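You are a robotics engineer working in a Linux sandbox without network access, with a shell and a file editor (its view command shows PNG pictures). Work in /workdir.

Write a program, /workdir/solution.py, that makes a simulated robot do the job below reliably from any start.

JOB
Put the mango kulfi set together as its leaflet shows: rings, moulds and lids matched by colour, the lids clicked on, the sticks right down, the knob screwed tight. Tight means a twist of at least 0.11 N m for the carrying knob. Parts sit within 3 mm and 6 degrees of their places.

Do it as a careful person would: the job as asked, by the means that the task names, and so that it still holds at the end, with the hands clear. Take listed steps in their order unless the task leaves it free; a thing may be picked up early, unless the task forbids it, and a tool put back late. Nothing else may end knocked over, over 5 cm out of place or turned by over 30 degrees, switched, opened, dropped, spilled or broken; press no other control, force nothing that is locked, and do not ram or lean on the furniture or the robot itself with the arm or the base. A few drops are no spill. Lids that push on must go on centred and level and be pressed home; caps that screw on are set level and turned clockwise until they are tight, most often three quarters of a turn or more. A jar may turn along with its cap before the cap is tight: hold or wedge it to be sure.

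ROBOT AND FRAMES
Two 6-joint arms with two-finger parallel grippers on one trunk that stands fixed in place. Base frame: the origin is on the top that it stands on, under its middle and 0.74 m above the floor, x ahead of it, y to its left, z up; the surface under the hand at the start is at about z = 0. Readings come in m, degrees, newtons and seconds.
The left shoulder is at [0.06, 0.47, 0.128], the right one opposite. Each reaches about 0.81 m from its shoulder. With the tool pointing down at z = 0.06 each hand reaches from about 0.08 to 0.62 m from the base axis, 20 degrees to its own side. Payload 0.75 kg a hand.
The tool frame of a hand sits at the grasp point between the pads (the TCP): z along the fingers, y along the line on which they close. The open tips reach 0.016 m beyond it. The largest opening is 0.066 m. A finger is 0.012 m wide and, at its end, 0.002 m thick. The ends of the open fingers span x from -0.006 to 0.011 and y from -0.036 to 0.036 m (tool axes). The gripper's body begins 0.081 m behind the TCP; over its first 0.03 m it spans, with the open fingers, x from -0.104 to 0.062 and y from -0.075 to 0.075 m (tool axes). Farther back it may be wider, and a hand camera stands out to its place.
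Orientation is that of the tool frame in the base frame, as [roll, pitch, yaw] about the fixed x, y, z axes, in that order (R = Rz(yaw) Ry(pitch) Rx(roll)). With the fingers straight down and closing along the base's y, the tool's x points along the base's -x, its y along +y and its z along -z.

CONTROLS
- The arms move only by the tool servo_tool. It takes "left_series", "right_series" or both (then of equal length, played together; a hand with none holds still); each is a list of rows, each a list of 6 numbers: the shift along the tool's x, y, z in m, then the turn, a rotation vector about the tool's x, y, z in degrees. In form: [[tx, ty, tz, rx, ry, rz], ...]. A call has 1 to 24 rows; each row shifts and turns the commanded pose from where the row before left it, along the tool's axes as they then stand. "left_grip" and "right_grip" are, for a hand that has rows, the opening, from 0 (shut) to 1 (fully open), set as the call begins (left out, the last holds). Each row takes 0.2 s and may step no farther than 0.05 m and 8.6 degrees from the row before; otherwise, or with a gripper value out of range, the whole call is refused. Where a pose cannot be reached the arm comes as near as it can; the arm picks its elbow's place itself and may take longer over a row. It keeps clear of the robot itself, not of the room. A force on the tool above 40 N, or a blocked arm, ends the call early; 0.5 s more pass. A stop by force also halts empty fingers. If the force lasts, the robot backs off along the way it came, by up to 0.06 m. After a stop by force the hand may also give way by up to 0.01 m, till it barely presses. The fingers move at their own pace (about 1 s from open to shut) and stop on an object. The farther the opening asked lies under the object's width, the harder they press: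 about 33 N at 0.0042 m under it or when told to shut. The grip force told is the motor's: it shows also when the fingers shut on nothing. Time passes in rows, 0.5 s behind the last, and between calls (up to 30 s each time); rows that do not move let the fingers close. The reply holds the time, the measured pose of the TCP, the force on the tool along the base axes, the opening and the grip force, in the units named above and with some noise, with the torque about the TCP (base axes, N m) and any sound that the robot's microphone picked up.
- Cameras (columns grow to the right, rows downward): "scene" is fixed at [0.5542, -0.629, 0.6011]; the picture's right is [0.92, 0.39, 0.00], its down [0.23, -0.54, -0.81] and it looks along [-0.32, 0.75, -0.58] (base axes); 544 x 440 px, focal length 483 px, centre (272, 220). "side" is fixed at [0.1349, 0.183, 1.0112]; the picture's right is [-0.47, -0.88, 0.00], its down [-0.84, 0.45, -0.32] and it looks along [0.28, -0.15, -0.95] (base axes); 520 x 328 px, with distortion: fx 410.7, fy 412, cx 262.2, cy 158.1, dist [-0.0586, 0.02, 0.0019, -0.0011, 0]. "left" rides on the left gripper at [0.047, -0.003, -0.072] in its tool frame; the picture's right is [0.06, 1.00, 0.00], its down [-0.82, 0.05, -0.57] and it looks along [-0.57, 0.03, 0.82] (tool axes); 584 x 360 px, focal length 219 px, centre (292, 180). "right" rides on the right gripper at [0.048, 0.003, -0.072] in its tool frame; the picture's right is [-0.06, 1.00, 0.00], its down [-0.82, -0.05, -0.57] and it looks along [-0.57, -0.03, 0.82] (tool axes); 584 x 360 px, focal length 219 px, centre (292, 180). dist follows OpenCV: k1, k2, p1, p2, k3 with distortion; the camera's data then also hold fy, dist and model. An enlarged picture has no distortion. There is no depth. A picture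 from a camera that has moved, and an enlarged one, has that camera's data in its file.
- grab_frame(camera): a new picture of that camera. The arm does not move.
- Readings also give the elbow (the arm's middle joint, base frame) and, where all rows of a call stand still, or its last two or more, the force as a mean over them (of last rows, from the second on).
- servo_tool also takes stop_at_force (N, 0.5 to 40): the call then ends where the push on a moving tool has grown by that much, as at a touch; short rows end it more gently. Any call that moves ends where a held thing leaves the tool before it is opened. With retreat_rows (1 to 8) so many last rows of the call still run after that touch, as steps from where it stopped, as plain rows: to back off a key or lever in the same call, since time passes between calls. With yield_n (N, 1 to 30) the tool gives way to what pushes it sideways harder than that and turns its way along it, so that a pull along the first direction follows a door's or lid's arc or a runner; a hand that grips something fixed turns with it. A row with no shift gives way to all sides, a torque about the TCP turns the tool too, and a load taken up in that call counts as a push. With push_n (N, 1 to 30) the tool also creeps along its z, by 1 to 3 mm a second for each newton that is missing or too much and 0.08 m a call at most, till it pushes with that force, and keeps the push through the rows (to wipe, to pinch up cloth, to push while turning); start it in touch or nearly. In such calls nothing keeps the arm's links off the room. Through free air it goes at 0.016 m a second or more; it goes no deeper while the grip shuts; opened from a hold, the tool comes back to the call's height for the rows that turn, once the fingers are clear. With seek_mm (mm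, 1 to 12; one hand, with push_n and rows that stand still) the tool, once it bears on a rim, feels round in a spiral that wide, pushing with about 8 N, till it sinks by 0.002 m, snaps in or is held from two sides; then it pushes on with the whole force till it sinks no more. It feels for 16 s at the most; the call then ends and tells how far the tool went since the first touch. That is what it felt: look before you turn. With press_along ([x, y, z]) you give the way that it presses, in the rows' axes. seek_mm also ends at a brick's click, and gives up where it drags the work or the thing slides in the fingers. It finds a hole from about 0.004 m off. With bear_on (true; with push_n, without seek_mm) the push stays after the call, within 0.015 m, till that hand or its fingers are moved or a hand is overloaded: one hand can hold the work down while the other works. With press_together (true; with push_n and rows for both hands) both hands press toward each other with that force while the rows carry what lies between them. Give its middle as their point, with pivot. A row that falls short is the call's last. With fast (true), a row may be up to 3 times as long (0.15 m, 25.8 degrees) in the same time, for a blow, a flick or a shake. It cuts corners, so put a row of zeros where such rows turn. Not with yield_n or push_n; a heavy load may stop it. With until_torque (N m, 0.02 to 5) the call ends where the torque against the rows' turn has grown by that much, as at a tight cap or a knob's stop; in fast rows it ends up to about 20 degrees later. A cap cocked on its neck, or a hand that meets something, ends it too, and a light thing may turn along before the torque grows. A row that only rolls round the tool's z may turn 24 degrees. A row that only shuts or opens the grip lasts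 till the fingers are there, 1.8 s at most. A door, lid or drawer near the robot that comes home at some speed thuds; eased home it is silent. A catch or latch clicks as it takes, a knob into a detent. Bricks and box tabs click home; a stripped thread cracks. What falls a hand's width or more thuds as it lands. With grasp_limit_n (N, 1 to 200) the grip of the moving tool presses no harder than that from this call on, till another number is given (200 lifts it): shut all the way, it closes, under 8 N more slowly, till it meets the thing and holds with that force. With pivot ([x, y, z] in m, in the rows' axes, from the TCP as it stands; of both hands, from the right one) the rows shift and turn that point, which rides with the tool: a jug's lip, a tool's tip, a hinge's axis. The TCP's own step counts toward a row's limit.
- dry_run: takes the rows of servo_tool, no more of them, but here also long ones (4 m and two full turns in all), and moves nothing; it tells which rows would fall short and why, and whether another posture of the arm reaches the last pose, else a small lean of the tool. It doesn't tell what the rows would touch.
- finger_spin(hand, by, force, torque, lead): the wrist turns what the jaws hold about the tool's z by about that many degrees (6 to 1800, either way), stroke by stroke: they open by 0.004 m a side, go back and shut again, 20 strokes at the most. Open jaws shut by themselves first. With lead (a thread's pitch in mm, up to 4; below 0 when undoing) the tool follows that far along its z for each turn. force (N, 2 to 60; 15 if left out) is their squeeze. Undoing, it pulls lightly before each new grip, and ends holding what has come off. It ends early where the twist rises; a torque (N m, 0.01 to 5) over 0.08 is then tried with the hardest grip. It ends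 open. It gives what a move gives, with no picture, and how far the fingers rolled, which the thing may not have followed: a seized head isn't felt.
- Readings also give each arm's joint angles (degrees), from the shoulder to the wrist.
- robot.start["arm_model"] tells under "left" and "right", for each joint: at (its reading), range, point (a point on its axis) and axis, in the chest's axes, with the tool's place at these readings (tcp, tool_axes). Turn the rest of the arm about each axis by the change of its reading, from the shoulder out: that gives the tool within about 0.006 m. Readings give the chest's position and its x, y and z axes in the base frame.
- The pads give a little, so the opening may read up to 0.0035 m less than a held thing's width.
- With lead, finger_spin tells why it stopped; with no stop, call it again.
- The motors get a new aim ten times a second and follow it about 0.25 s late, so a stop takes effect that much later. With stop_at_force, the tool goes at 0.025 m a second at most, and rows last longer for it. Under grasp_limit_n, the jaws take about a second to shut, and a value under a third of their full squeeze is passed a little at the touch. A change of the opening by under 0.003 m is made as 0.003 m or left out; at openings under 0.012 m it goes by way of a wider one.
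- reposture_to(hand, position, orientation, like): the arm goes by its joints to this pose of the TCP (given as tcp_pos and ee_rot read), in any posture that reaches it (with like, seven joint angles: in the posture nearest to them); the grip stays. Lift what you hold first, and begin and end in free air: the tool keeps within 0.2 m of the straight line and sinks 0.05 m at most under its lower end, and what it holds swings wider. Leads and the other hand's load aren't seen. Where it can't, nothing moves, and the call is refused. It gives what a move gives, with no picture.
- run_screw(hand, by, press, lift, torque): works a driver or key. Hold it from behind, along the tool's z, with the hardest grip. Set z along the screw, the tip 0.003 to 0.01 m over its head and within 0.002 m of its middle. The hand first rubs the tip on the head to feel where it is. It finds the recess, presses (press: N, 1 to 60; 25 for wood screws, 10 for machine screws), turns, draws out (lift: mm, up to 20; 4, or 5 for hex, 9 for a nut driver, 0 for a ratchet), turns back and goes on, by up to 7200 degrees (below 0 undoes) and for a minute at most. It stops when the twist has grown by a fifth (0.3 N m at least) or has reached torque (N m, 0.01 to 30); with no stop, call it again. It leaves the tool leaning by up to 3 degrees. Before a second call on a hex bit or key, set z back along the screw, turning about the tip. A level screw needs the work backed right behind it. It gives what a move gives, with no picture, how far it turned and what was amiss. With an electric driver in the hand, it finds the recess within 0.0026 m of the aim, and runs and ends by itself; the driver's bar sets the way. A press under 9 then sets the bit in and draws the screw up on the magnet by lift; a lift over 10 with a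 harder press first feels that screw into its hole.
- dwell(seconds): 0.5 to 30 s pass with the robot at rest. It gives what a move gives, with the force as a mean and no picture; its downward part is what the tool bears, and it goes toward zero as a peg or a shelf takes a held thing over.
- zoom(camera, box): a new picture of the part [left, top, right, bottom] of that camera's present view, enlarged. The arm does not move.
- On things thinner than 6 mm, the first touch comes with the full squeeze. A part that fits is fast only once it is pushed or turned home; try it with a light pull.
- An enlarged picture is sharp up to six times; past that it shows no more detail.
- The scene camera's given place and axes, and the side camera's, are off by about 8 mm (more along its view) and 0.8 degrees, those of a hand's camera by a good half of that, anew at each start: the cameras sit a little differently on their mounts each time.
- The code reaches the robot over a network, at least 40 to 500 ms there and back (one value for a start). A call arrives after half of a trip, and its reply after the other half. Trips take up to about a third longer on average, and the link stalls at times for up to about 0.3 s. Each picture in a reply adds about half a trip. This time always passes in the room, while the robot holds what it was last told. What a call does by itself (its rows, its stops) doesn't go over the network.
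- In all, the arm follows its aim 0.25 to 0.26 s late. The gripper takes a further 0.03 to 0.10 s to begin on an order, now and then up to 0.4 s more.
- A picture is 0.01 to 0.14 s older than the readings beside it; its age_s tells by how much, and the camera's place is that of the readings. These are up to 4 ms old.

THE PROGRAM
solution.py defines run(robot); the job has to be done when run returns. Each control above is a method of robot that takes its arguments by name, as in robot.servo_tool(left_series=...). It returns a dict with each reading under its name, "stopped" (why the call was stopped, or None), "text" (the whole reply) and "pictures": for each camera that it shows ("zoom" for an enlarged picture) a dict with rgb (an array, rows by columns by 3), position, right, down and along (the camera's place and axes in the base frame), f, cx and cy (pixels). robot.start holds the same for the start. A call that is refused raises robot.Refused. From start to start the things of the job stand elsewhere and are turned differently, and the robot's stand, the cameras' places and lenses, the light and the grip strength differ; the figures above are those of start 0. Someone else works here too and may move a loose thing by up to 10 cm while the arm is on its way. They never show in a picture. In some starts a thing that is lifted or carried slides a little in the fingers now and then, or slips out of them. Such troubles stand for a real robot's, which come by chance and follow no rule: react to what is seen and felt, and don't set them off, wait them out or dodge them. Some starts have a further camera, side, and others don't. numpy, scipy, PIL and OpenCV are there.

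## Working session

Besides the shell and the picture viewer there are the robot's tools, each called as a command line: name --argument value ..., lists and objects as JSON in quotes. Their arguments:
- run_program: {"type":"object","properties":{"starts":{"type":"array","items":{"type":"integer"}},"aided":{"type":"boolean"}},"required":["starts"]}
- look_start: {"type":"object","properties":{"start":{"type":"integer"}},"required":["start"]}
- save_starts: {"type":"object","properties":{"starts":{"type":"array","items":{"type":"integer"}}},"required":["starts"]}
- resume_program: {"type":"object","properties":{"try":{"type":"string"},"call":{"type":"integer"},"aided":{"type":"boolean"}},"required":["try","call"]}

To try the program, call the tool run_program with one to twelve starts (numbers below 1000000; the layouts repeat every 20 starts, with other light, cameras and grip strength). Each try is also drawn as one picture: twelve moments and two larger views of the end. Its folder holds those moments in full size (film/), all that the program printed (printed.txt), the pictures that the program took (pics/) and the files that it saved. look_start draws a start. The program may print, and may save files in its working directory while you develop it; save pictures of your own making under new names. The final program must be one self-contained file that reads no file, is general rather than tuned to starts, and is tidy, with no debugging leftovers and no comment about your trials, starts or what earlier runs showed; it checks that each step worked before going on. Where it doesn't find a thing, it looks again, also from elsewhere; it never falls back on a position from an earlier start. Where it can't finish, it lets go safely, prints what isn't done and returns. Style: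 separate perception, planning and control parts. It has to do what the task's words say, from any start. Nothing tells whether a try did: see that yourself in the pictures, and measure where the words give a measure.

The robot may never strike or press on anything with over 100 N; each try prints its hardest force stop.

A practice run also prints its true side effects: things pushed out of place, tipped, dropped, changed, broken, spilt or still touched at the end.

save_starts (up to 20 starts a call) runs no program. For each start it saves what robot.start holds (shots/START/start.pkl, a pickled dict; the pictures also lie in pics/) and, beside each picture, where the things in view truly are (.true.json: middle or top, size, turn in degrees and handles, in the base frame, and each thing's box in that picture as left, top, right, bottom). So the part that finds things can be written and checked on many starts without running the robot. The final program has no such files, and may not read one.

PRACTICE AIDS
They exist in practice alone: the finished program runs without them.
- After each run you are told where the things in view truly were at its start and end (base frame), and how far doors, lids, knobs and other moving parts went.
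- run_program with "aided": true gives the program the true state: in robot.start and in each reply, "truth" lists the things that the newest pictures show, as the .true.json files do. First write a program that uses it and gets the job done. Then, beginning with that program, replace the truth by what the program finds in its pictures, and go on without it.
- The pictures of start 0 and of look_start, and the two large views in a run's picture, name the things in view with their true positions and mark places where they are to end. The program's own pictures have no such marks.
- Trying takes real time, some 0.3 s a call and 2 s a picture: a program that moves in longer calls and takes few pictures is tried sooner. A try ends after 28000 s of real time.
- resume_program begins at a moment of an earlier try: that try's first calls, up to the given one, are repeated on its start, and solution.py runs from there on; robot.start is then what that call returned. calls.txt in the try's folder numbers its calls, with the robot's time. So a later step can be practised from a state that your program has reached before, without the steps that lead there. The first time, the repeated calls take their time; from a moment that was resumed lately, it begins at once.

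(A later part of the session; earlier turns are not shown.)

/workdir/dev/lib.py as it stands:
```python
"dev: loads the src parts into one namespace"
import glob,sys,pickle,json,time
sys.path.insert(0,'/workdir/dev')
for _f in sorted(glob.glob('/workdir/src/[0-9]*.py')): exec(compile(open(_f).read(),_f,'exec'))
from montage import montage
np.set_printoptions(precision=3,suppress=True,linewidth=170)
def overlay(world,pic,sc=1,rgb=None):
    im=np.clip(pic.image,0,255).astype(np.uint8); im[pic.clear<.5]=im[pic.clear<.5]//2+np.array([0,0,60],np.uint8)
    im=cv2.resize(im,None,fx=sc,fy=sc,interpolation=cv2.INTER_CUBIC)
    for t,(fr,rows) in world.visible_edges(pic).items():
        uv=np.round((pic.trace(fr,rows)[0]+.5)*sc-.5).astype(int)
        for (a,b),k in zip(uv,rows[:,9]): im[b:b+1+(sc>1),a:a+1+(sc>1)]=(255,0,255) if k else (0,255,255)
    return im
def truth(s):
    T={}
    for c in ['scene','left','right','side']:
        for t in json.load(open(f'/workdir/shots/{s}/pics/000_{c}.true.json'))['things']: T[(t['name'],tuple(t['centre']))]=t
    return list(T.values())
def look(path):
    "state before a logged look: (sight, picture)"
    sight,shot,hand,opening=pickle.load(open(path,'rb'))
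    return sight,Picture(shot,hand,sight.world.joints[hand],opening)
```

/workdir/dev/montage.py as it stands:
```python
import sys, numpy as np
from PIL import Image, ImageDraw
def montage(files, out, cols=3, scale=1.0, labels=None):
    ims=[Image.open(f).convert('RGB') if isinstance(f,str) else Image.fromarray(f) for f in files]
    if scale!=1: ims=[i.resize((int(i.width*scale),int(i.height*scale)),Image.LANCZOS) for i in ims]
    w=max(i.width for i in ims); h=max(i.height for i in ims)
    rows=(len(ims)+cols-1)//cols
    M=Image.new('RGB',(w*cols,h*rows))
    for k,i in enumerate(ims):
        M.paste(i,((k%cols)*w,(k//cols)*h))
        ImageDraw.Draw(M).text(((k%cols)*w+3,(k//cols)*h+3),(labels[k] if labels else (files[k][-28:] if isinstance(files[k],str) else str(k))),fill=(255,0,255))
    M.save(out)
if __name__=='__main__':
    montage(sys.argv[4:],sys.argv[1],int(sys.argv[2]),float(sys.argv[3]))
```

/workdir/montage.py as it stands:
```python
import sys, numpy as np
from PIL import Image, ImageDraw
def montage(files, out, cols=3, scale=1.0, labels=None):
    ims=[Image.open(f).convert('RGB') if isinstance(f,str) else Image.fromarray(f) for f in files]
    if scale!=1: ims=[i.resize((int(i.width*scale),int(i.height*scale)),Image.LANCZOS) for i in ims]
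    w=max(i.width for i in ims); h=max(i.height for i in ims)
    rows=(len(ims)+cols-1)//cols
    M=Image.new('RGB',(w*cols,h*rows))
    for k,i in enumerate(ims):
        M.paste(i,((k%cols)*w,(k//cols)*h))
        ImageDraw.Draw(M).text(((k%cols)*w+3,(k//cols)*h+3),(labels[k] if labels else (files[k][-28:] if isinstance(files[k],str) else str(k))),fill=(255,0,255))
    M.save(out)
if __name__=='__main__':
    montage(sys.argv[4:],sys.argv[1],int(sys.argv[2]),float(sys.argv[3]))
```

```bash
cd /workdir; cat src/45_sight.py src/50_plan.py src/60_control.py
```

```text
# ======================================================================================
# Perception: reading a view
# ======================================================================================

NEARBY = 40 * MM  # how far off a part may seem while an arm's errors are not yet known
CERTAIN = 0.72  # the share of its visible edges that has to confirm a new find
ASTRAY = 130 * MM  # how far someone may have moved a part
CELL = 2 * MM
TABLE = lattice(np.arange(0, 0.6, CELL), np.arange(-0.3, 0.3, CELL), [0])[:, :, 0]


class Sight:
    """Keeps the world up to date from the pictures of the hands."""

    def __init__(self, world):
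        self.world = world
        self.bare = np.zeros(TABLE.shape[:2], bool)  # the cells of TABLE that have nothing on them but the stand

    def _place(self, picture, thing, radius, found):
        """Where a picture shows a part: near its last place or, if it has none, anywhere below the hand."""
        world = self.world
        if thing in world.things:
            centre = world.pose_of(thing)[:3, 3]
        else:
            centre, radius = world.pose_of(picture.hand)[:3, 3] * [1, 1, 0], 0.2
        if thing.kind == "stand":
            return world.find_stand(picture, thing, centre, radius)
        taken = {other: world.pose_of(other) for other in world.things if other is not thing and other.parent is None}
        places = [frame for frame, _ in world.find_upright(picture, thing, centre, radius, 5)
                  if all(np.linalg.norm(frame[:2, 3] - spot[:2, 3]) > max(other.radius, 20 * MM)
                         for other, spot in {**taken, **found}.items())]
        if thing.kind == "stick":
            places.sort(key=lambda frame: np.linalg.norm(frame[:3, 3] - centre))
        return places[0] if places else None

    def search(self, picture, things, radius=NEARBY):
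        """Look for standing parts afresh; returns those that the picture confirms."""
        world, found = self.world, {}
        world.begin([picture])
        for thing in things:
            frame = self._place(picture, thing, radius, found)
            if frame is not None:
                found[thing] = frame
        fresh = [thing for thing in found if thing not in world.things]
        for thing in fresh:
            world.put(thing, None, found[thing], doubt_on_table(thing))
        prior = world.belief.copy()
        for thing, frame in found.items():
            world.shift(thing, frame)
        matches = world.track([picture], list(found), fingers=picture.opening > 0.06, reaches=(6, 5, 3, 2, 2))
        matches = [match for match in matches if match.support > CERTAIN or match.thing is None]
        seen = {match.thing for match in matches} - {None}
        for thing in found.keys() - seen:
            world.belief.mean[prior.slots[thing]] = prior[thing]
            if thing in fresh:
                world.forget(thing)
        world.fuse(matches, prior)
        return seen

    def _refit_held(self, picture, thing):
        """Free a held part, and start it from the pose that the picture bears out best."""
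        world = self.world
        best = world.pose_of(thing)
        most = world.try_out(picture, thing, best, HELD)[0] + 0.08
        for frame in world.find_held(picture, thing, 8) if most < 0.93 else ():
            support, frame = world.try_out(picture, thing, frame, HELD)
            if support > most:
                most, best = support, frame
        world.put(thing, thing.parent, best, HELD, thing.pivot)

    def follow(self, picture, held=None):
        """Refit all parts, a held one afresh; returns those that the picture confirms."""
        world = self.world
        world.begin([picture])
        if held:
            self._refit_held(picture, held)
        matches = world.track([picture], fingers=picture.opening > 0.06)
        seen = {match.thing for match in matches} - {None}
        gone = [thing for thing, (_, rows) in world.visible_edges(picture).items()
                if thing not in seen and thing.parent is None and len(rows) > 40]
        return seen | self.search(picture, gone, ASTRAY) if gone else seen

    def map_table(self, pictures, stand):
        """Note where pictures show the bare table, and that there is nothing else under the stand."""
        for picture in pictures:
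            pixels = picture.project(carry(inverse(self.world.camera_of(picture)), TABLE))
            self.bare |= sample(picture.colours["wood"] * picture.clear, pixels) > 0.4
        self.bare |= np.linalg.norm(TABLE - self.world.pose_of(stand)[:3, 3], axis=-1) < STAND_RADIUS + 4 * MM


# ======================================================================================
# Planning
# ======================================================================================

HOVER = 12 * MM  # how far over its place a part is held for a last look
REACH = 0.965  # the share of an arm's span that is used
COMFORT = {"left": 0.46, "right": 0.50}  # how far from its shoulder an arm works well over the stand
GRIP_HEIGHT = {"stand": 88 * MM, "mould": 80 * MM, "lid": 9 * MM, "stick": 108 * MM, "knob": 80 * MM}
GRIP_WIDTH = {"stand": 7.5 * MM, "mould": 35.5 * MM, "lid": 44.5 * MM, "stick": 6 * MM, "knob": 31.4 * MM}
ASTRIDE = 24 * MM  # the opening at which the fingers pass a lid's boss
SQUEEZE = {"mould": 18}  # N, for parts that give in a full grip
GRIP_TILT = {"stand": 20 * DEG, "mould": 12 * DEG, "lid": 18 * DEG, "stick": 22 * DEG, "knob": 0.0}

# Viewpoints over the left half of the table: x, y, z, heading and tilt. The right hand mirrors them.
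VIEWS = [(0.29, 0.12, 0.20, -20, 10), (0.27, 0.28, 0.21, 0, 0), (0.33, 0.32, 0.20, 0, 20), (0.36, 0.30, 0.20, -45, 10),
         (0.17, 0.10, 0.20, -45, 5), (0.14, 0.22, 0.20, -65, 0), (0.35, 0.20, 0.20, 35, 15), (0.38, 0.40, 0.20, 0, 10),
         (0.20, 0.36, 0.21, -20, 0), (0.36, 0.06, 0.20, -40, 20)]
PARK = (0.27, 0.36, 0.25, -20, 0)


def tool_axes(heading, tilt):
    """Fingers down, leaning by `tilt` towards `heading`, and closing across it."""
    return rotation(heading * UP) @ rotation([0, -tilt, 0]) @ np.diag([-1.0, 1.0, -1.0])


def heading_of(tool):
    return bearing(tool[:3, 1]) - np.pi / 2


def view_pose(hand, view):
    x, y, z, heading, tilt = view
    side = 1 if hand == "left" else -1
    return pose((x, side * y, z), tool_axes(side * heading * DEG, tilt * DEG))


def watch_pose(point):
    """A pose from which the left hand sees, from the side, what the right hand does over a point."""
    place = np.array([0.40, point[1] + np.sqrt(max(0.25 ** 2 - (0.40 - point[0]) ** 2, 0.12 ** 2)), 0.21])
    return pose(place, tool_axes(bearing(point - place), 25 * DEG))


def line(start, end, step=30 * MM):
    """Poses from one to another, eased in and out."""
    way = gap(end, start)
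    count = int(1.5 * max(np.linalg.norm(way[:3]) / step, np.linalg.norm(way[3:]) / (6 * DEG))) + 2
    return [between(start, end, share * share * (3 - 2 * share)) for share in np.arange(1, count + 1) / count]


def gripper_points(opening):
    """Points all over the fingers and the underside of the gripper's body, in the tool frame."""
    tips, knees = np.array(FINGER_HULLS[0][:3]), np.array(FINGER_HULLS[0][3:])
    finger = np.vstack([tip + share * (knees - tip) for tip in tips for share in (0, 0.3, 0.6, 1)] + FINGER_HULLS[1:])
    body = lattice(np.linspace(-104, 62, 12), np.linspace(-75, 75, 11), [-81]).reshape(-1, 3)
    return np.vstack([finger_points(finger, opening, 1), finger_points(finger, opening, -1), body * MM,
                      [(47 * MM, 0, -62 * MM)]])


class OutOfReach(Trouble):
    """An arm is too short."""


class Planner:
    """Chooses tool poses and paths that the arms can reach and that keep clear of the parts."""

    def __init__(self, world):
        self.world = world

    def outward(self, hand, point):
        return bearing(point - self.world.chains[hand].shoulder)

    def reaches(self, hand, tool):
        chain = self.world.chains[hand]
        return np.linalg.norm(carry(tool, -chain.hand_length * UP) - chain.shoulder) < REACH * chain.span

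    def leaned(self, hand, tool):
        """A pose, leaned away from the shoulder as far as it takes to reach it."""
        lean = rotation(polar(0.5 * DEG, self.outward(hand, tool[:3, 3]) - np.pi / 2))
        for _ in range(100):
            if self.reaches(hand, tool):
                return tool
            tool = pose(tool[:3, 3], lean @ tool[:3, :3])
        raise OutOfReach(f"the {hand} hand cannot reach {tool[:3, 3].round(2)}")

    def clearance(self, points, ignoring=()):
        """The least distance from some points to the parts that no hand holds."""
        least = 1.0
        for thing in self.world.things:
            if thing not in ignoring and thing.parent not in HANDS:
                offsets = points - self.world.pose_of(thing)[:3, 3]
                least = min(least, np.maximum(np.hypot(offsets[:, 0], offsets[:, 1]) - thing.radius,
                                              offsets[:, 2] - thing.height).min())
        return least

    def outline(self, hand, opening):
        """Points all over a gripper and what it holds, in the tool frame."""
        points = [gripper_points(opening)]
        for thing in self.world.things:
            if thing.parent == hand:
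                shell = [polar(radius, angle) + height * UP for radius, height in thing.body[0].profile
                         for angle in np.arange(8) * np.pi / 4]
                points.append(carry(inverse(self.world.pose_of(hand)) @ self.world.pose_of(thing), shell))
        return np.vstack(points)

    def route(self, hand, goal, opening):
        """Poses that lead up, across at a clear height and down to a goal."""
        start, outline = self.world.pose_of(hand), self.outline(hand, opening)
        for height in max(start[2, 3], goal[2, 3]) + np.arange(20) * 10 * MM:
            first, last = (raised(tool, height - tool[2, 3]) for tool in (start, goal))
            across = line(first, last, 15 * MM)
            if self.clearance(np.vstack([carry(tool, outline) for tool in across])) > 15 * MM:
                break
        legs = [(start, first), (first, last), (last, goal)]
        poses = [tool for leg in legs if np.linalg.norm(gap(*leg)) > 1 * MM for tool in line(*leg)]
        return [self.leaned(hand, tool) for tool in poses or [goal]]

    def _best(self, hand, options, opening, rise, ignoring):
        """Of tool poses with their costs, the best that can be reached at that height and `rise` above."""
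        points = gripper_points(opening)
        rated = [(cost + max(0.0, 15 - self.clearance(carry(tool, points), ignoring) / MM), tool)
                 for cost, tool in options if self.reaches(hand, tool) and self.reaches(hand, raised(tool, rise))]
        if not rated:
            raise OutOfReach(f"the {hand} hand has no way to reach {options[0][1][:3, 3].round(2)}")
        return min(rated, key=lambda option: option[0])[1]

    def gripping(self, thing, frame, heading, tilt):
        """The tool pose that grips a part which stands at a frame; the knob goes on the tool's own axis."""
        return pose(carry(frame, GRIP_HEIGHT[thing.kind] * UP), tool_axes(heading, tilt)) \
            @ pose(-PAD * [thing.kind != "knob", 1, 1])

    def least_tilt(self, hand, thing):
        """How far the hand has to lean on a part to bring it over its place."""
        if thing.host is None:
            return GRIP_TILT[thing.kind]
        over = pose(carry(self.world.pose_of(thing.host), thing.home) + (DEPTH[thing.kind] + HOVER + 10 * MM) * UP)
        for tilt in GRIP_TILT[thing.kind] + np.arange(1 if thing.kind == "knob" else 4) * 5 * DEG:
            if self.reaches(hand, self.gripping(thing, over, self.outward(hand, over[:3, 3]), tilt)):
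                return tilt
        raise OutOfReach(f"the {hand} hand cannot reach the place of the {thing.name}")

    def grasp(self, hand, thing, opening, rise):
        """The tool pose at which to take a standing part."""
        frame, tilt = self.world.pose_of(thing), self.least_tilt(hand, thing)
        heading = self.outward(hand, frame[:3, 3])
        options = [(abs(turn) / 20 + more / 2, self.gripping(thing, frame, heading + turn * DEG, tilt + more * DEG))
                   for turn in range(-75, 76, 15) for more in (0, 5, 10, 15, 20)]
        return self._best(hand, options, opening, rise, [thing])

    def holding(self, hand, thing, point, like):
        """The tool pose, turned as little as may be from another, that holds a part upright at a point."""
        held = inverse(self.world.pose_of(hand)) @ self.world.pose_of(thing)
        axes = swing(like[:3, :3] @ held[:3, 2], UP) @ like[:3, :3]
        return pose(point - axes @ held[:3, 3], axes)

    def placing(self, hand, thing, point, opening, rise):
        """The best tool pose that holds a part upright at a point of its host."""
        options = [(abs(turn) / 10, self.holding(hand, thing, point, pose(axes=tool_axes(
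            self.outward(hand, point) + turn * DEG, GRIP_TILT[thing.kind])))) for turn in range(-45, 46, 15)]
        ignoring = [other for other in self.world.things if other.kind == "stand" or thing.host in (other, other.parent)]
        return self._best(hand, options, opening, rise, ignoring)

    def pressing(self, hand, lid):
        """The tool pose at which the fingertips bear on a lid, to either side of its boss."""
        top = carry(self.world.pose_of(lid), LID_TOP * UP)
        options = [(abs(turn) / 10 + tilt / 5, pose(top, tool_axes(self.outward(hand, top) + turn * DEG, tilt * DEG))
                    @ pose(-FINGERTIP)) for turn in range(-45, 46, 15) for tilt in range(10, 36, 5)]
        return self._best(hand, options, ASTRIDE, 30 * MM, [lid, lid.host, lid.host.host])

    def slide_path(self, bare, start):
        """Places along which to slide the stand to bare table where both hands can work over it."""
        room = ndimage.distance_transform_edt(~ndimage.binary_opening(~bare, iterations=2)) * CELL
        lack = np.maximum(STAND_RADIUS + 15 * MM - room, 0)
        cost = 5 * lack + 2 * np.maximum(0.18 - TABLE[..., 0], 0)
        for hand, limit in COMFORT.items():
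            cost += np.maximum(np.linalg.norm((TABLE - self.world.chains[hand].shoulder)[..., :2], axis=-1) - limit, 0)
        spot = TABLE[np.unravel_index(cost.argmin(), cost.shape)]
        path = []
        for share in np.arange(1, 8) / 8:
            place = start + share * (spot - start)
            row = abs(TABLE[:, 0, 0] - place[0]).argmin()
            path.append(TABLE[row, (5 * lack[row] + abs(TABLE[row, :, 1] - place[1])).argmin()])
        return path + [spot]


# ======================================================================================
# Control
# ======================================================================================

PLAY = np.array([0.08, 0.63, 0.38, 0.0, 0.1, 0.0]) * DEG  # how far a moving joint trails its command
STIFFNESS = np.array([125.0, 430.0, 350.0, 60.0, 120.0, 60.0])  # N m per radian
FULL_OPENING = 66 * MM


class Stopped(Trouble):
    """The robot ended a move early."""


class Arm:
    """Moves one hand to true poses, making up for the lag of its soft joints."""

    def __init__(self, robot, world, hand):
        self.robot, self.world, self.hand, self.chain = robot, world, hand, world.chains[hand]
        self._read(robot.start)
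        self.aim = read_pose(robot.start, hand)  # the commanded pose
        self.sag = np.zeros(6)  # the middle of the band within which each joint trails
        self.way = np.zeros(6)  # the direction in which each joint last moved
        self.clicked = False  # set whenever a snap is heard

    def _read(self, reply):
        self.reply = reply
        angles = np.array(reply[f"{self.hand}_joint angles"])[Chain.JOINTS] * DEG
        self.world.joints[self.hand] = self.chain.solve(read_pose(reply, self.hand), angles)

    @property
    def joints(self):
        return self.world.joints[self.hand]

    @property
    def tool(self):
        return self.world.pose_of(self.hand)

    @property
    def opening(self):
        return self.reply[f"{self.hand}_opening"]

    @property
    def force(self):
        return np.array(self.reply.get(f"{self.hand}_mean force", self.reply[f"{self.hand}_contact_force"]))

    @property
    def twist(self):
        """The torque against a clockwise roll of a hand that points down."""
        return self.reply[f"{self.hand}_ft_torque"][2]

    def picture(self):
        shot = self.robot.grab_frame(camera=self.hand)["pictures"][self.hand]
        return Picture(shot, self.hand, self.joints, self.opening)

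    def _servo(self, rows, **options):
        try:
            self._read(self.robot.servo_tool(**{f"{self.hand}_series": rows}, **options))
        except self.robot.Refused as refusal:
            self.aim = read_pose(self.reply, self.hand)
            raise Trouble(f"a move was refused: {refusal}")
        self.clicked |= any(row.startswith("heard") and "snap" in row for row in self.reply["text"].splitlines())
        if self.reply["stopped"]:
            self.aim, self.way = read_pose(self.reply, self.hand), np.zeros(6)
            raise Stopped(self.reply["stopped"])

    def _command(self, targets, least_rows=1, rest=0, **options):
        """Lead the commanded pose through some joint targets."""
        rows = []
        for target in targets:
            start, end = self.aim, self.chain.forward(target)
            way = gap(end, start)
            count = max(least_rows, int(max(np.linalg.norm(way[:3]) / 0.048, np.linalg.norm(way[3:]) / (8.3 * DEG))) + 1)
            for share in np.arange(1, count + 1) / count:
                ahead = between(start, end, share)
                step, self.aim = inverse(self.aim) @ ahead, ahead
                rows.append([*step[:3, 3].tolist(), *(rotvec(step[:3, :3]) / DEG).tolist()])
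        rows += [[0.0] * 6] * rest
        for first in range(0, len(rows), 24):
            self._servo(rows[first:first + 24], **options)

    def follow(self, poses, learn=0.5, **options):
        """Move along true tool poses, and learn a share of the sag that the end of the move shows."""
        targets, resting = [], self.joints
        for goal in poses:
            wanted = self.world.joints_for(self.hand, goal, resting)
            moves = abs(wanted - resting) > 0.08 * DEG
            self.way, resting = np.where(moves, np.sign(wanted - resting), self.way), np.where(moves, wanted, resting)
            targets.append(resting + self.sag + self.way * PLAY)
        self._command(targets, 2 if len(poses) == 1 else 1, **options)
        self.sag = self.sag + learn * (resting - self.joints)

    def feel(self, goal, newtons):
        """Go straight to a pose, or till the hand meets something; tells whether it got there."""
        try:
            self.follow(line(self.tool, goal, 6 * MM), learn=0, stop_at_force=newtons)
        except Stopped:
            return False
        return True

    def miss(self, goal, point=PAD):
        """By how much a point that rides with the tool misses where a tool pose would have it."""
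        return carry(goal, point) - carry(self.tool, point)

    def settle(self, goal, point=PAD, sideways=1 * MM, upright=2 * MM):
        """Nudge the hand till a point that rides with the tool is where a pose would have it."""
        for attempt in range(8):
            miss = self.miss(goal, point) / (1 + 0.1 * attempt)
            if np.hypot(*miss[:2]) < sideways and abs(miss[2]) < upright:
                return
            self.follow([goal], learn=0.3)

    def press(self, newtons):
        """Bring the push on what the hand touches towards a force straight down."""
        lead = self.chain.jacobian(self.joints)[:3].T @ (self.force - newtons * UP) / STIFFNESS
        self._command([self.chain.solve(self.aim, self.joints) + lead], least_rows=4, rest=3)

    def relax(self):
        """Stay in place and stop pushing."""
        self.way = np.zeros(6)
        self._command([self.joints + self.sag], least_rows=3)

    def drag(self, poses):
        """Move along true tool poses against a steady resistance, and stop pulling at the end."""
        sag = self.sag
        for start, end in zip([self.tool] + poses, poses):
            self.follow(line(start, end, 10 * MM))
        self.sag = sag
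        self.relax()

    def roll(self, angle, step=24 * DEG, **options):
        """Roll the last joint to an angle; towards smaller ones the hand turns clockwise, seen from above."""
        turn = self.chain.solve(self.aim, self.joints)[5] - angle
        count = int(abs(turn) / step) + 1
        rows = [[0.0] * 5 + [float(turn / count / DEG)]] * count + [[0.0] * 6] * 2
        self.aim = self.aim @ pose(axes=rotation(turn * UP))
        for first in range(0, len(rows), 24):
            self._servo(rows[first:first + 24], **options)

    def grip(self, opening, squeeze=200):
        self._servo([[0.0] * 6], grasp_limit_n=squeeze, **{f"{self.hand}_grip": min(1.0, opening / FULL_OPENING)})
```

```bash
cd /workdir; cat src/70_skills.py src/80_job.py; cat dev/harness.py; cat o.sh; ls runs | tail -30
```

```text
# ======================================================================================
# Skills: what the hands do, checked by sight and touch
# ======================================================================================

STROKE = 150 * DEG  # how far the wrist rolls to either side when it turns the knob
LIGHT = 7  # N; a squeeze that runs the knob down without rocking the stand
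TWIST = 0.17  # N m; well over what makes the knob tight, and well under what turns the stand


class Skills:
    """The single actions of the job. Each raises Trouble where it has not worked."""

    def __init__(self, robot):
        self.world = World(robot.start)
        self.sight, self.planner = Sight(self.world), Planner(self.world)
        self.arms = {hand: Arm(robot, self.world, hand) for hand in HANDS}
        self.stand, self.busy = Thing("stand", "steel"), None
        for hand, arm in self.arms.items():
            self.world.find_fingers(Picture(robot.start["pictures"][hand], hand, arm.joints, arm.opening))

    # ---- moving and looking

    def load(self, arm):
        return next((thing for thing in self.world.things if thing.parent == arm.hand), None)

    def travel(self, arm, goal):
        arm.follow(self.planner.route(arm.hand, goal, arm.opening))

    def park(self, arm):
        self.travel(arm, view_pose(arm.hand, PARK))

    def use(self, hand):
        """The arm for the next moves; the other one gets out of its way."""
        if self.busy != hand:
            self.park(self.arms[other_hand(hand)])
            self.busy = hand
        return self.arms[hand]

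    def watch(self):
        arm, goal = self.arms["left"], watch_pose(self.world.pose_of(self.stand)[:3, 3])
        if np.linalg.norm(arm.miss(goal)) > 15 * MM:
            self.travel(arm, goal)

    def survey(self, hand, things):
        """Look over one half of the table till the parts are found and the arm's errors are known."""
        arm, pictures = self.use(hand), []
        for view in VIEWS:
            self.travel(arm, view_pose(hand, view))
            pictures.append(arm.picture())
            self.sight.search(pictures[-1], things)
            missing = [thing.name for thing in things if thing not in self.world.things]
            if len(pictures) >= 6 and not missing:
                return self.sight.map_table(pictures, self.stand)
        raise Trouble(f"not found: {', '.join(missing)}")

    def find(self, arm, thing):
        """Look for a part that is not where it was, from the viewpoints that are nearest to that place first."""
        last = self.world.pose_of(thing)[:2, 3]
        for view in sorted((view_pose(arm.hand, view) for view in VIEWS), key=lambda v: np.linalg.norm(v[:2, 3] - last)):
            self.travel(arm, view)
            if self.sight.search(arm.picture(), [thing], ASTRAY):
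                return
        raise Trouble(f"the {thing.name} is nowhere to be seen")

    def inspect(self, arm, thing):
        """Refit a part that the hand has just let go, from more than one place if need be."""
        start = arm.tool
        for turn in (0, 30, -30):
            if turn:
                self.travel(arm, pose(start[:3, 3] + 15 * MM * UP, rotation(turn * DEG * UP) @ start[:3, :3]))
            if thing in self.sight.follow(arm.picture()):
                return
        raise Trouble(f"the {thing.name} is not where it was put")

    # ---- taking

    def check_grip(self, arm, thing):
        if not -3.5 * MM < arm.opening - GRIP_WIDTH[thing.kind] + 1 * MM < 3 * MM:
            raise Trouble(f"the {thing.name} is not held as it should be")

    def approach(self, arm, thing, opening):
        """Get over a part and see it there; returns the tool pose at which to grip it."""
        world = self.world
        rise = thing.height - GRIP_HEIGHT[thing.kind] + 20 * MM
        for _ in range(6):
            before = world.pose_of(thing)
            self.travel(arm, raised(self.planner.grasp(arm.hand, thing, opening, rise), rise))
            world.belief.blur(thing, doubt_on_table(thing) / 10)
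            if thing not in self.sight.follow(arm.picture()):
                self.find(arm, thing)
            elif np.linalg.norm(gap(before, world.pose_of(thing))[:3]) < 8 * MM:
                grasp = self.planner.grasp(arm.hand, thing, opening, rise)
                arm.follow(line(arm.tool, raised(grasp, rise - 8 * MM)))
                return grasp
        raise Trouble(f"the {thing.name} cannot be made out")

    def grip(self, arm, thing):
        """Close the fingers on a standing part."""
        opening = GRIP_WIDTH[thing.kind] + 15 * MM
        grasp = self.approach(arm, thing, opening)
        arm.grip(opening)
        arm.follow(line(arm.tool, grasp, 6 * MM), stop_at_force=15)
        arm.settle(grasp, sideways=1.5 * MM, upright=1.5 * MM)
        arm.grip(0, SQUEEZE.get(thing.kind, 200))
        self.check_grip(arm, thing)

    def pick_up(self, arm, thing):
        self.grip(arm, thing)
        frame = self.world.pose_of(thing)
        axes = swing(UP, frame[:3, 2]) @ rotation(heading_of(arm.tool) * UP)
        self.world.put(thing, arm.hand, pose(frame[:3, 3], axes), HELD, GRIP_HEIGHT[thing.kind])
        thing.on_tray = False
        arm.follow(line(arm.tool, raised(arm.tool, 40 * MM), 10 * MM))
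        self.check_grip(arm, thing)

    def slide_stand(self, arm):
        """Slide the stand, by its stud, to where both hands reach over it."""
        world = self.world
        self.grip(arm, self.stand)
        self.sight.map_table([], self.stand)
        frame, start = world.pose_of(self.stand), arm.tool
        try:
            arm.drag([pose(place - frame[:3, 3]) @ start for place in self.planner.slide_path(self.sight.bare, frame[:3, 3])])
        finally:
            moved = pose((arm.tool - start)[:3, 3] * [1, 1, 0]) @ frame
            world.put(self.stand, None, moved, doubt_on_table(self.stand))
        self.withdraw(arm, 70 * MM)
        if not self.sight.search(arm.picture(), [self.stand]):
            self.find(arm, self.stand)

    # ---- placing

    def home_of(self, thing, height=0.0):
        return carry(self.world.pose_of(thing.host), thing.home) + height * UP

    def offset(self, thing):
        """How far a part is from its place: sideways, upwards and in tilt."""
        frame = self.world.pose_of(thing)
        miss = carry(frame, thing.height / 2 * UP) - carry(self.world.pose_of(thing.host), thing.home + thing.height / 2 * UP)
        return np.hypot(*miss[:2]), miss[2], tilt_of(frame)

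    def note_seated(self, thing, height):
        seat = self.world.pose_of(thing.host) @ pose(thing.home + height * UP)
        self.world.put(thing, thing.host, seat, SEATED, thing.height / 2)

    def see_held(self, arm, thing):
        """Refit a held part and the set under it; tells whether the set is where it was."""
        self.check_grip(arm, thing)
        self.world.belief.blur(self.stand, spread((1, 1, 0), (0, 0, 1)))
        # A held stick lies in one plane with the hand's own camera, so the other hand looks at it first.
        eyes = [self.arms["left"], arm] if thing.kind == "stick" else [arm]
        seen = [self.sight.follow(eye.picture(), thing if eye is eyes[0] else None) for eye in eyes]
        if not any(thing in each for each in seen):
            raise Trouble(f"the {thing.name} cannot be made out in the fingers")
        return any(other.in_set for other in seen[-1])

    def aim(self, arm, thing):
        """Hold a part over its place, and see how the two lie to each other."""
        planner, height = self.planner, DEPTH[thing.kind] + HOVER
        for _ in range(6):
            hover = raised(planner.placing(arm.hand, thing, self.home_of(thing), arm.opening, height), height)
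            if thing.kind == "stick":
                self.watch()
            self.travel(arm, hover)
            if not self.see_held(arm, thing):
                self.find(arm, self.stand)
                continue
            change = gap(planner.holding(arm.hand, thing, self.home_of(thing, height), hover), hover)
            if np.linalg.norm(change[:3]) < 6 * MM and np.linalg.norm(change[3:]) < 3 * DEG:
                return
        raise Trouble(f"the {thing.name} cannot be brought over its place")

    def check_seat(self, thing, slack):
        sideways, height, tilt = self.offset(thing)
        if sideways > slack or tilt > 5 * DEG or height > RESTING.get(thing.kind, 0.0) + slack:
            raise Trouble(f"the {thing.name} does not sit right")

    def lower(self, arm, thing):
        """Lower a held part into its place till it comes to rest."""
        tip = (inverse(arm.tool) @ self.world.pose_of(thing))[:3, 3]
        above, down = (self.planner.holding(arm.hand, thing, self.home_of(thing, height), arm.tool)
                       for height in (DEPTH[thing.kind] + 3 * MM, RESTING.get(thing.kind, 0.0) - 1 * MM))
        arm.follow(line(arm.tool, above, 4 * MM))
        arm.settle(above, tip)
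        arm.feel(down, 12)
        self.check_grip(arm, thing)
        arm.press(8)
        self.see_held(arm, thing)
        self.check_seat(thing, 4 * MM)

    def withdraw(self, arm, height=45 * MM):
        """Let go and take the hand straight up."""
        arm.relax()
        arm.grip(arm.opening + 14 * MM)
        arm.follow(line(arm.tool, raised(arm.tool, height), 12 * MM))
        arm.grip(FULL_OPENING)

    def put_in(self, arm, thing):
        """Put a held part in its place, and see that it sits there."""
        arm.clicked = False
        self.aim(arm, thing)
        self.lower(arm, thing)
        self.note_seated(thing, RESTING.get(thing.kind, 0.0))
        self.withdraw(arm)
        self.inspect(arm, thing)
        self.check_seat(thing, 3 * MM)

    def press_home(self, arm, lid):
        """Press a lid that rests on its mould, harder and harder, till it has clicked down."""
        self.travel(arm, raised(self.planner.pressing(arm.hand, lid), 25 * MM))
        if lid not in self.sight.follow(arm.picture()):
            self.find(arm, self.stand)
            raise Trouble(f"the {lid.name} is not where it was put")
        touch = self.planner.pressing(arm.hand, lid)
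        arm.grip(ASTRIDE)
        arm.follow(line(arm.tool, raised(touch, 9 * MM), 6 * MM))
        arm.settle(raised(touch, 9 * MM), FINGERTIP, sideways=1.5 * MM)
        arm.feel(raised(touch, -1 * MM), 10)
        heights = []
        for newtons in (8, 15, 22, 28, 32, 35, 35):
            arm.press(newtons)
            heights.append(arm.tool[2, 3])
            if arm.clicked and heights[0] - heights[-1] > 1.2 * MM:
                break
        self.note_seated(lid, 0.0)
        self.withdraw(arm, 30 * MM)
        self.inspect(arm, lid)
        if self.offset(lid)[1] > (1.2 if arm.clicked else 0.7) * MM:
            raise Trouble(f"the {lid.name} has not clicked on")

    # ---- screwing

    def stroke(self, arm, knob, firm, push):
        """Grip the knob, turn it as far as it or the wrist goes, let go and look; returns the turn."""
        world, height = self.world, self.offset(knob)[1]
        arm.roll(STROKE)
        grasp = self.planner.gripping(knob, world.pose_of(knob), heading_of(arm.tool), 0)
        if np.linalg.norm(arm.miss(grasp)) > 5 * MM:
            arm.follow(line(arm.tool, grasp, 6 * MM), stop_at_force=15)
        arm.settle(grasp, PAD * [0, 1, 1])
        arm.grip(0, 200 if firm else LIGHT)
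        self.check_grip(arm, knob)
        if push:
            arm.press(5)
        start = arm.joints[5], arm.tool
        try:
            arm.roll(-STROKE, 6 * DEG if firm else 24 * DEG, until_torque=TWIST)
        except Stopped as stop:
            if "torque" not in str(stop):
                raise
        turn = start[0] - arm.joints[5]
        arm.relax()
        arm.grip(FULL_OPENING)
        world.put(self.stand, None, pose(gap(arm.tool, start[1])[:3] * [0.7, 0.7, 0]) @ world.pose_of(self.stand),
                  spread((3, 3, 0), (0, 0, 4)))
        self.note_seated(knob, max(height - PITCH * turn / (2 * np.pi), 0))
        self.inspect(arm, knob)
        return turn

    def tighten(self, arm, knob):
        """Turn the knob, which rests on the stud, till a fresh firm grip finds it tight."""
        if np.linalg.norm(arm.tool[:2, 3] - self.world.pose_of(knob)[:2, 3]) > 10 * MM or arm.tool[2, 3] > 0.19:
            self.approach(arm, knob, FULL_OPENING)
        height, stuck = self.offset(knob)[1], False
        for _ in range(18):
            firm = height < 1.3 * PITCH or stuck
            turn = self.stroke(arm, knob, firm, push=height > THREAD - PITCH / 2)
            before, height = height, self.offset(knob)[1]
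            if firm and turn < 45 * DEG and height < PITCH:
                return self.withdraw(arm, 50 * MM)
            stuck = before - height < PITCH / 5
        raise Trouble("the knob does not get tight")

    # ---- after trouble

    def back_off(self, arm):
        """Get clear, and note where the part that was held has gone."""
        thing = self.load(arm)
        if thing and arm.opening > GRIP_WIDTH[thing.kind] - 4.5 * MM:
            arm.relax()
            return arm.follow(line(arm.tool, raised(arm.tool, 30 * MM), 10 * MM))
        if thing:
            below = self.world.pose_of(thing)[:3, 3] * [1, 1, 0] + TRAY_FLOOR * UP
            self.world.put(thing, None, pose(below), doubt_on_table(thing))
        self.withdraw(arm)


# ======================================================================================
# The job
# ======================================================================================

WORKER = {"mould": "left", "lid": "right", "stick": "right", "knob": "left"}
ATTEMPTS = 6


class Job:
    """The leaflet's steps in their order, each tried till it has worked."""

    def __init__(self, robot):
        self.skills = Skills(robot)
        self.world, self.stand = self.skills.world, self.skills.stand
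        self.moulds = [Thing("mould", colour, self.stand) for colour in RING_COLOURS]
        self.lids = [Thing("lid", mould.colour, mould) for mould in self.moulds]
        self.sticks = [Thing("stick", "bamboo") for _ in self.moulds]
        self.knob = Thing("knob", "black", self.stand)
        self.parts, self.done = self.moulds + self.lids + self.sticks + [self.knob], []

    def place_of(self, thing):
        return self.world.pose_of(thing)[:3, 3]

    def survey(self, hand):
        self.skills.survey(hand, [self.stand] + [thing for thing in self.parts if WORKER[thing.kind] == hand])

    def persist(self, action):
        """Try an action till it works, getting clear after each trouble."""
        skills, too_far = self.skills, False
        for _ in range(ATTEMPTS):
            try:
                if too_far:
                    self.bring_stand()
                return action()
            except Trouble as trouble:
                print(f"Trouble: {trouble}.")
                too_far = isinstance(trouble, OutOfReach)
                skills.back_off(skills.arms[skills.busy])
        raise Trouble("it keeps going wrong")

    def bring_stand(self):
        """Have the nearer free hand slide the stand to where both can work over it."""
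        skills = self.skills
        free = [hand for hand, arm in skills.arms.items() if not skills.load(arm)]
        skills.slide_stand(skills.use(min(free, key=lambda hand: np.linalg.norm(
            self.place_of(self.stand) - self.world.chains[hand].shoulder))))

    def place(self, thing):
        arm = self.skills.use(WORKER[thing.kind])
        if self.skills.load(arm) is not thing:
            self.skills.pick_up(arm, thing)
        self.skills.put_in(arm, thing)

    def fasten(self, thing):
        skill = self.skills.press_home if thing.kind == "lid" else self.skills.tighten
        skill(self.skills.use(WORKER[thing.kind]), thing)

    def fit(self, thing):
        self.persist(partial(self.place, thing))
        if thing.kind in RESTING:
            self.persist(partial(self.fasten, thing))
        self.done.append(thing)

    def farthest(self, things):
        """Of some parts, the one whose place is farthest from the arm, which has to reach over the others."""
        return max(things, key=lambda thing: np.linalg.norm(
            self.skills.home_of(thing) - self.world.chains[WORKER[thing.kind]].shoulder))

    def fit_next(self, things):
        self.fit(self.farthest([thing for thing in things if thing not in self.done]))

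    def fit_next_stick(self):
        stick = max((stick for stick in self.sticks if stick not in self.done), key=lambda s: self.place_of(s)[1])
        taken = [thing.host for thing in self.done if thing.kind == "stick"]
        stick.host = self.farthest([lid for lid in self.lids if lid.host not in taken]).host
        self.fit(stick)

    def steps(self):
        return [partial(self.survey, hand) for hand in HANDS] + [partial(self.persist, self.bring_stand)] \
            + [partial(self.fit_next, self.moulds)] * 5 + [partial(self.fit_next, self.lids)] * 5 \
            + [self.fit_next_stick] * 5 + [partial(self.fit, self.knob)]

    def finish(self):
        for arm in self.skills.arms.values():
            self.skills.park(arm)
        missing = [thing.name for thing in self.parts if thing not in self.done]
        print(f"Not done: {', '.join(missing)}." if missing else "The set is put together.")


def run(robot):
    job = Job(robot)
    try:
        for step in job.steps():
            step()
    except Trouble as trouble:
        print(f"Giving up: {trouble}")
    job.finish()
"dev: runs src with logging, overlays and checkpoints."
import glob,sys,pickle,json,time,os,traceback
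from lib import *
import lib
class Spy:
    def __init__(s,robot,n=0): s.r=robot; s.start=robot.start; s.n=n; s.Refused=robot.Refused; s.log=[]
    def __getattr__(s,name):
        if name.startswith('__'): raise AttributeError(name)
        f=getattr(s.r,name)
        def call(**k):
            r=f(**k); s.n+=1
            if name=='grab_frame': s.shot=r['pictures'][k['camera']]
            s.log.append((s.n,name,k,{a:b for a,b in r.items() if a!='pictures'}))
            extra=[l for l in r['text'].split('\n') if not l.startswith(('clock','left_','right_','chest','left joints','right joints','stops so far'))]
            if name!='grab_frame' and extra: print(f'   [{s.n}] >>',' | '.join(extra))
            return r
        return call
def fmt(x): return '['+' '.join(f'{v:.1f}' for v in np.ravel(x))+']'
def instrument(spy):
    os.makedirs('ov',exist_ok=True)
    def wrap(cls,name,post,pre=None):
        if not hasattr(cls,name): return
        f=getattr(cls,name)
        def g(self,*a,**k):
            p=pre(self,*a,**k) if pre else None; t=time.time()
            try: out=f(self,*a,**k)
            except Trouble as e:
                if not getattr(e,'told',0): print(f'   [{spy.n}] !! {name}: {e}'); e.told=1
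                raise
            m=post(self,out,p,*a,**k)
            if m is not None: print(f'   [{spy.n}] {name}',m, f'({time.time()-t:.0f}s)' if cls is lib.Sight and time.time()-t>1.5 else '')
            return out
        setattr(cls,name,g)
    def looked(self,out,p,picture,*a,**k):
        w=self.world; cv2.imwrite(f'ov/{spy.n:03d}.jpg',overlay(w,picture,2)[...,::-1])
        held=[f' held {fmt(gap(inverse(w.pose_of(t.parent))@w.pose_of(t),h)*np.r_[[1e3]*3,[1/DEG]*3])}' for t,h in p.items()]
        return picture.hand[0]+' '+(','.join(sorted(t.name[:2]+t.kind[:3] for t in out)) if isinstance(out,set) else str(out))+''.join(held)
    def before(self,picture,*a,**k):
        w=self.world
        if not os.path.exists(f'ov/{spy.n:03d}.pkl'): pickle.dump((self,spy.shot,picture.hand,picture.opening),open(f'ov/{spy.n:03d}.pkl','wb'))
        return {t:inverse(w.pose_of(t.parent))@w.pose_of(t) for t in w.things if t.parent in HANDS}
    for name in ('search','follow','search_fallen'): wrap(lib.Sight,name,looked,before)
    wrap(lib.Arm,'settle',lambda s,o,p,goal,point=PAD,*a,**k: f'{spy.n-p[0]}x {fmt(p[1]/MM)}->{fmt(s.miss(goal,point)/MM)}' if spy.n>p[0] else None,lambda s,goal,point=PAD,*a,**k:(spy.n,s.miss(goal,point)))
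    wrap(lib.Arm,'press',lambda s,o,p,n: f'{n} F{fmt(s.force)} z{s.tool[2,3]/MM:.1f}')
    def off(s,t): a=s.offset(t); return f'{t.name} off {a[0]/MM:.1f} z {a[1]/MM:.1f} tilt {a[2]/DEG:.1f}'
    S=lib.Skills
    wrap(S,'grip',lambda s,o,p,arm,t,*a: f'{t.name} at {fmt(s.world.pose_of(t)[:3,3]/MM)} open {arm.opening/MM:.1f} head {heading_of(arm.tool)/DEG:.0f} tilt {180-tilt_of(arm.tool)/DEG:.0f} clear {s.planner.clearance(carry(arm.tool,gripper_points(arm.opening+.015)),[t])/MM:.0f}')
    wrap(S,'lower',lambda s,o,p,arm,t,*a: off(s,t)+f' F{fmt(arm.force)}')
    wrap(S,'inspect',lambda s,o,p,arm,t: off(s,t))
    wrap(S,'stroke',lambda s,o,p,arm,t,firm,push: f'firm {firm} turn {o/DEG:.0f} at {fmt(s.world.pose_of(s.stand)[:2,3]/MM)} yaw {bearing(s.world.pose_of(s.stand)[:3,0])/DEG:.1f}')
    wrap(S,'slide_stand',lambda s,o,p,arm: f'{fmt(s.world.pose_of(s.stand)[:3,3]/MM)}')
    for name in ('find','back_off','survey','aim','put_in','press_home','tighten'): wrap(S,name,lambda *a,**k: None)
def save(job,spy,k):
    arms=job.skills.arms.values()
    for a in arms: a.robot=None; a.reply={x:y for x,y in a.reply.items() if x!='pictures'}
    pickle.dump((job,k),open(f'ck_{spy.n:03d}.pkl','wb'))
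    for a in arms: a.robot=spy
def run(robot,resume=None,last=99,after=None,skip=0):
    np.set_printoptions(precision=4,suppress=True,linewidth=170)
    k0=0; spy=Spy(robot); old=sys.stdout; sys.stdout=open('out.txt','w',buffering=1)
    instrument(spy)
    if resume:
        job,k0=pickle.load(open('/workdir/runs/'+resume,'rb')); k0+=skip; spy.n=int(resume.split('_')[-1][:-4])
        for a in job.skills.arms.values(): a.robot=spy; a.clicked=False
    else: job=Job(spy)
    try:
        for k,step in enumerate(job.steps()):
            if k<k0 or k>last: continue
            t=time.time(); step(); print(f'== step {k} done at call {spy.n}, {time.time()-t:.0f}s'); save(job,spy,k+1)
        if after: after(job,spy)
        elif last==99: job.finish()
    except Exception:
        traceback.print_exc(file=sys.stdout)
        try: save(job,spy,k)
        except Exception: pass
    pickle.dump(spy.log,open('log.pkl','wb'))
    sys.stdout=old
#!/bin/bash
# last run's log
d=$(ls -d /workdir/runs/* | tail -${1:-1} | head -1); echo $d; cat $d/out.txt
003_start0
004_start0
005_start0
006_start0
007_start0
008_start0
009_start0
010_start0
011_start1
012_start0
013_start0
014_start0
015_start0
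016_start0
017_start21
017_start22
017_start23
017_start24
018_start23
019_start23
020_start23
021_start25
021_start26
021_start27
021_start28
021_start29
021_start30
021_start31
021_start32
022_start32
```

```bash
cd /workdir; ./o.sh | cut -c1-220 | tail -75; ls runs/022_start32/ov | tr '\n' ' '
```

```text
   [294] inspect blue lid off 0.8 z 0.4 tilt 1.0 
== step 11 done at call 294, 64s
   [296] follow r grlid,ststa,whlid,whmou 
   [300] settle 1x [-1.0 -1.4 -1.7]->[-0.3 -0.2 0.2] 
   [301] grip green lid at [258.0 -169.8 4.0] open 43.7 head 56 tilt 18 clear 21 
   [304] follow r blkno,bllid,blmou,grlid,grmou,relid,ststa,yelid held [0.4 -1.3 -0.3 0.3 0.7 -0.1] 
   [307] settle 2x [-1.5 0.2 -0.4]->[0.1 0.9 0.1] 
   [309] press 8 F[-0.9 -1.5 10.7] z104.8 
   [310] follow r blkno,bllid,blmou,grlid,relid,ststa,yelid held [0.1 0.0 -0.1 -0.1 0.7 0.0] 
   [310] lower green lid off 0.8 z 1.8 tilt 0.3 F[-0.9 -1.5 10.7] 
   [315] follow r blkno,bllid,blmou,grlid,grmou,relid,remou,ststa,yelid 
   [315] inspect green lid off 0.7 z 1.5 tilt 0.4 
   [317] follow r blkno,bllid,blmou,grlid,relid,remou,ststa,yelid,yemou 
   [321] press 8 F[0.5 1.7 11.6] z118.6 
   [322] press 15 F[-0.2 -1.4 12.8] z118.5 
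   [323] press 22 F[-1.1 -1.7 16.2] z118.3 
   [324] >> heard: snap
   [324] press 28 F[0.2 1.9 23.6] z117.8 
   [325] press 32 F[1.0 2.6 30.6] z117.8 
   [326] press 35 F[0.3 1.2 32.9] z117.8 
   [327] press 35 F[-0.4 -1.4 36.1] z117.8 
   [332] follow r blkno,bllid,blmou,grlid,grmou,relid,remou,ststa,whlid,yelid,yemou 
   [332] inspect green lid off 1.8 z 0.0 tilt 0.3 
== step 12 done at call 332, 59s
   [334] follow r basti,basti,basti,basti 
   [338] grip bamboo stick at [436.2 -114.3 4.0] open 4.6 head 13 tilt 22 clear 17 
   [344] follow l basti,basti,basti,basti,basti,bllid,blmou,grlid,relid,remou,ststa,whlid,whmou,yelid held [-1.2 -2.4 0.8 1.1 -0.5 -0.5] 
   [345] follow r basti,relid,ststa held [1.3 2.0 -0.2 -0.9 0.6 0.4] 
   [347] settle 1x [-2.0 1.7 0.8]->[-0.3 -0.2 -0.4] 
   [350] press 8 F[1.2 4.2 10.7] z134.9 
   [351] follow l basti,basti,basti,basti,basti,bllid,blmou,grlid,relid,remou,ststa,whlid,whmou,yelid held [-32.4 -2.9 8.8 1.4 -14.5 -0.4] 
   [352] follow r blkno,relid,ststa,whlid,yelid held [-0.1 0.2 -0.1 -0.1 0.0 0.0] 
   [352] !! lower: the bamboo stick does not sit right
Trouble: the bamboo stick does not sit right.
   [354] !! aim: the right hand has no way to reach [0.2  0.06 0.14]
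Trouble: the right hand has no way to reach [0.2  0.06 0.14].
   [361] follow l basti,basti,basti,basti,basti,bllid,blmou,grlid,relid,ststa,whlid,whmou,yelid held [-0.1 -0.1 0.1 0.2 -0.3 -0.0] 
   [365] grip steel stand at [198.6 11.5 0.0] open 7.3 head -58 tilt 20 clear 5 
   [379] search l ststa held [-0.0 -0.0 -0.0 0.0 -0.0 -0.0] (2s)
   [379] slide_stand [198.0 13.2 0.0] 
   [381] !! aim: the right hand has no way to reach [0.2  0.07 0.14]
Trouble: the right hand has no way to reach [0.2  0.07 0.14].
   [387] follow l basti,basti,basti,basti,bllid,blmou,grlid,relid,ststa,whlid,whmou,yelid held [0.0 0.0 0.0 -0.0 0.0 0.0] 
   [393] settle 3x [-2.8 0.1 -0.0]->[-0.2 -0.7 -0.3] 
   [394] grip steel stand at [198.0 12.7 0.0] open 7.0 head -58 tilt 20 clear 5 
   [408] search l ststa held [-0.0 -0.0 -0.0 0.0 -0.0 -0.0] (2s)
   [408] slide_stand [197.8 13.2 0.0] 
   [410] !! aim: the right hand has no way to reach [0.2  0.07 0.14]
Trouble: the right hand has no way to reach [0.2  0.07 0.14].
   [416] follow l basti,basti,basti,basti,basti,bllid,blmou,grmou,relid,ststa,whlid,whmou,yelid held [-0.0 0.0 0.0 0.1 -0.1 -0.0] 
   [420] settle 1x [-1.5 0.5 -0.2]->[-0.7 -0.5 -0.3] 
   [421] grip steel stand at [198.0 12.7 0.0] open 7.0 head -58 tilt 20 clear 5 
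   [435] search l ststa held [-0.0 -0.0 -0.0 0.0 -0.0 -0.0] (2s)
   [435] slide_stand [198.0 13.0 0.0] 
   [437] !! aim: the right hand has no way to reach [0.2  0.07 0.14]
Trouble: the right hand has no way to reach [0.2  0.07 0.14].
   [443] follow l basti,basti,basti,basti,basti,bllid,blmou,grmou,relid,ststa,whlid,whmou,yelid held [0.0 0.0 0.1 0.0 -0.1 -0.0] 
   [447] grip steel stand at [197.9 12.8 0.0] open 7.0 head -58 tilt 20 clear 6 
   [461] search l ststa held [-0.0 -0.0 -0.0 0.0 -0.0 -0.0] (2s)
   [461] slide_stand [197.8 12.6 0.0] 
   [463] !! aim: the right hand has no way to reach [0.2  0.07 0.14]
Trouble: the right hand has no way to reach [0.2  0.07 0.14].
Traceback (most recent call last):
  File "/workdir/dev/harness.py", line 69, in run
    t=time.time(); step(); print(f'== step {k} done at call {spy.n}, {time.time()-t:.0f}s'); save(job,spy,k+1)
                   ~~~~^^
  File "/workdir/src/80_job.py", line 78, in fit_next_stick
    self.fit(stick)
    ~~~~~~~~^^^^^^^
  File "/workdir/src/80_job.py", line 61, in fit
    self.persist(partial(self.place, thing))
    ~~~~~~~~~~~~^^^^^^^^^^^^^^^^^^^^^^^^^^^^
  File "/workdir/src/80_job.py", line 41, in persist
    raise Trouble("it keeps going wrong")
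lib.Trouble: it keeps going wrong
150.jpg 150.pkl 158.jpg 158.pkl 164.jpg 164.pkl 169.jpg 169.pkl 171.jpg 171.pkl 183.jpg 183.pkl 185.jpg 185.pkl 193.jpg 193.pkl 200.jpg 200.pkl 205.jpg 205.pkl 207.jpg 207.pkl 222.jpg 222.pkl 224.jpg 224.pkl 231.jpg 231.pkl 235.jpg 235.pkl 240.jpg 240.pkl 242.jpg 242.pkl 258.jpg 258.pkl 261.jpg 261.pkl 268.jpg 268.pkl 272.jpg 272.pkl 277.jpg 277.pkl 279.jpg 279.pkl 294.jpg 294.pkl 296.jpg 296.pkl 304.jpg 304.pkl 310.jpg 310.pkl 315.jpg 315.pkl 317.jpg 317.pkl 332.jpg 332.pkl 334.jpg 334.pkl 344.jpg 344.pkl 345.jpg 345.pkl 351.jpg 351.pkl 352.jpg 352.pkl 361.jpg 361.pkl 379.jpg 379.pkl 387.jpg 387.pkl 408.jpg 408.pkl 416.jpg 416.pkl 435.jpg 435.pkl 443.jpg 443.pkl 461.jpg 461.pkl 
```

```bash
cd /workdir; cd runs/022_start32/ov; python3 /workdir/montage.py /tmp/m.png 2 0.75 344.jpg 345.jpg 351.jpg 352.jpg
```

```text
(no output)
```

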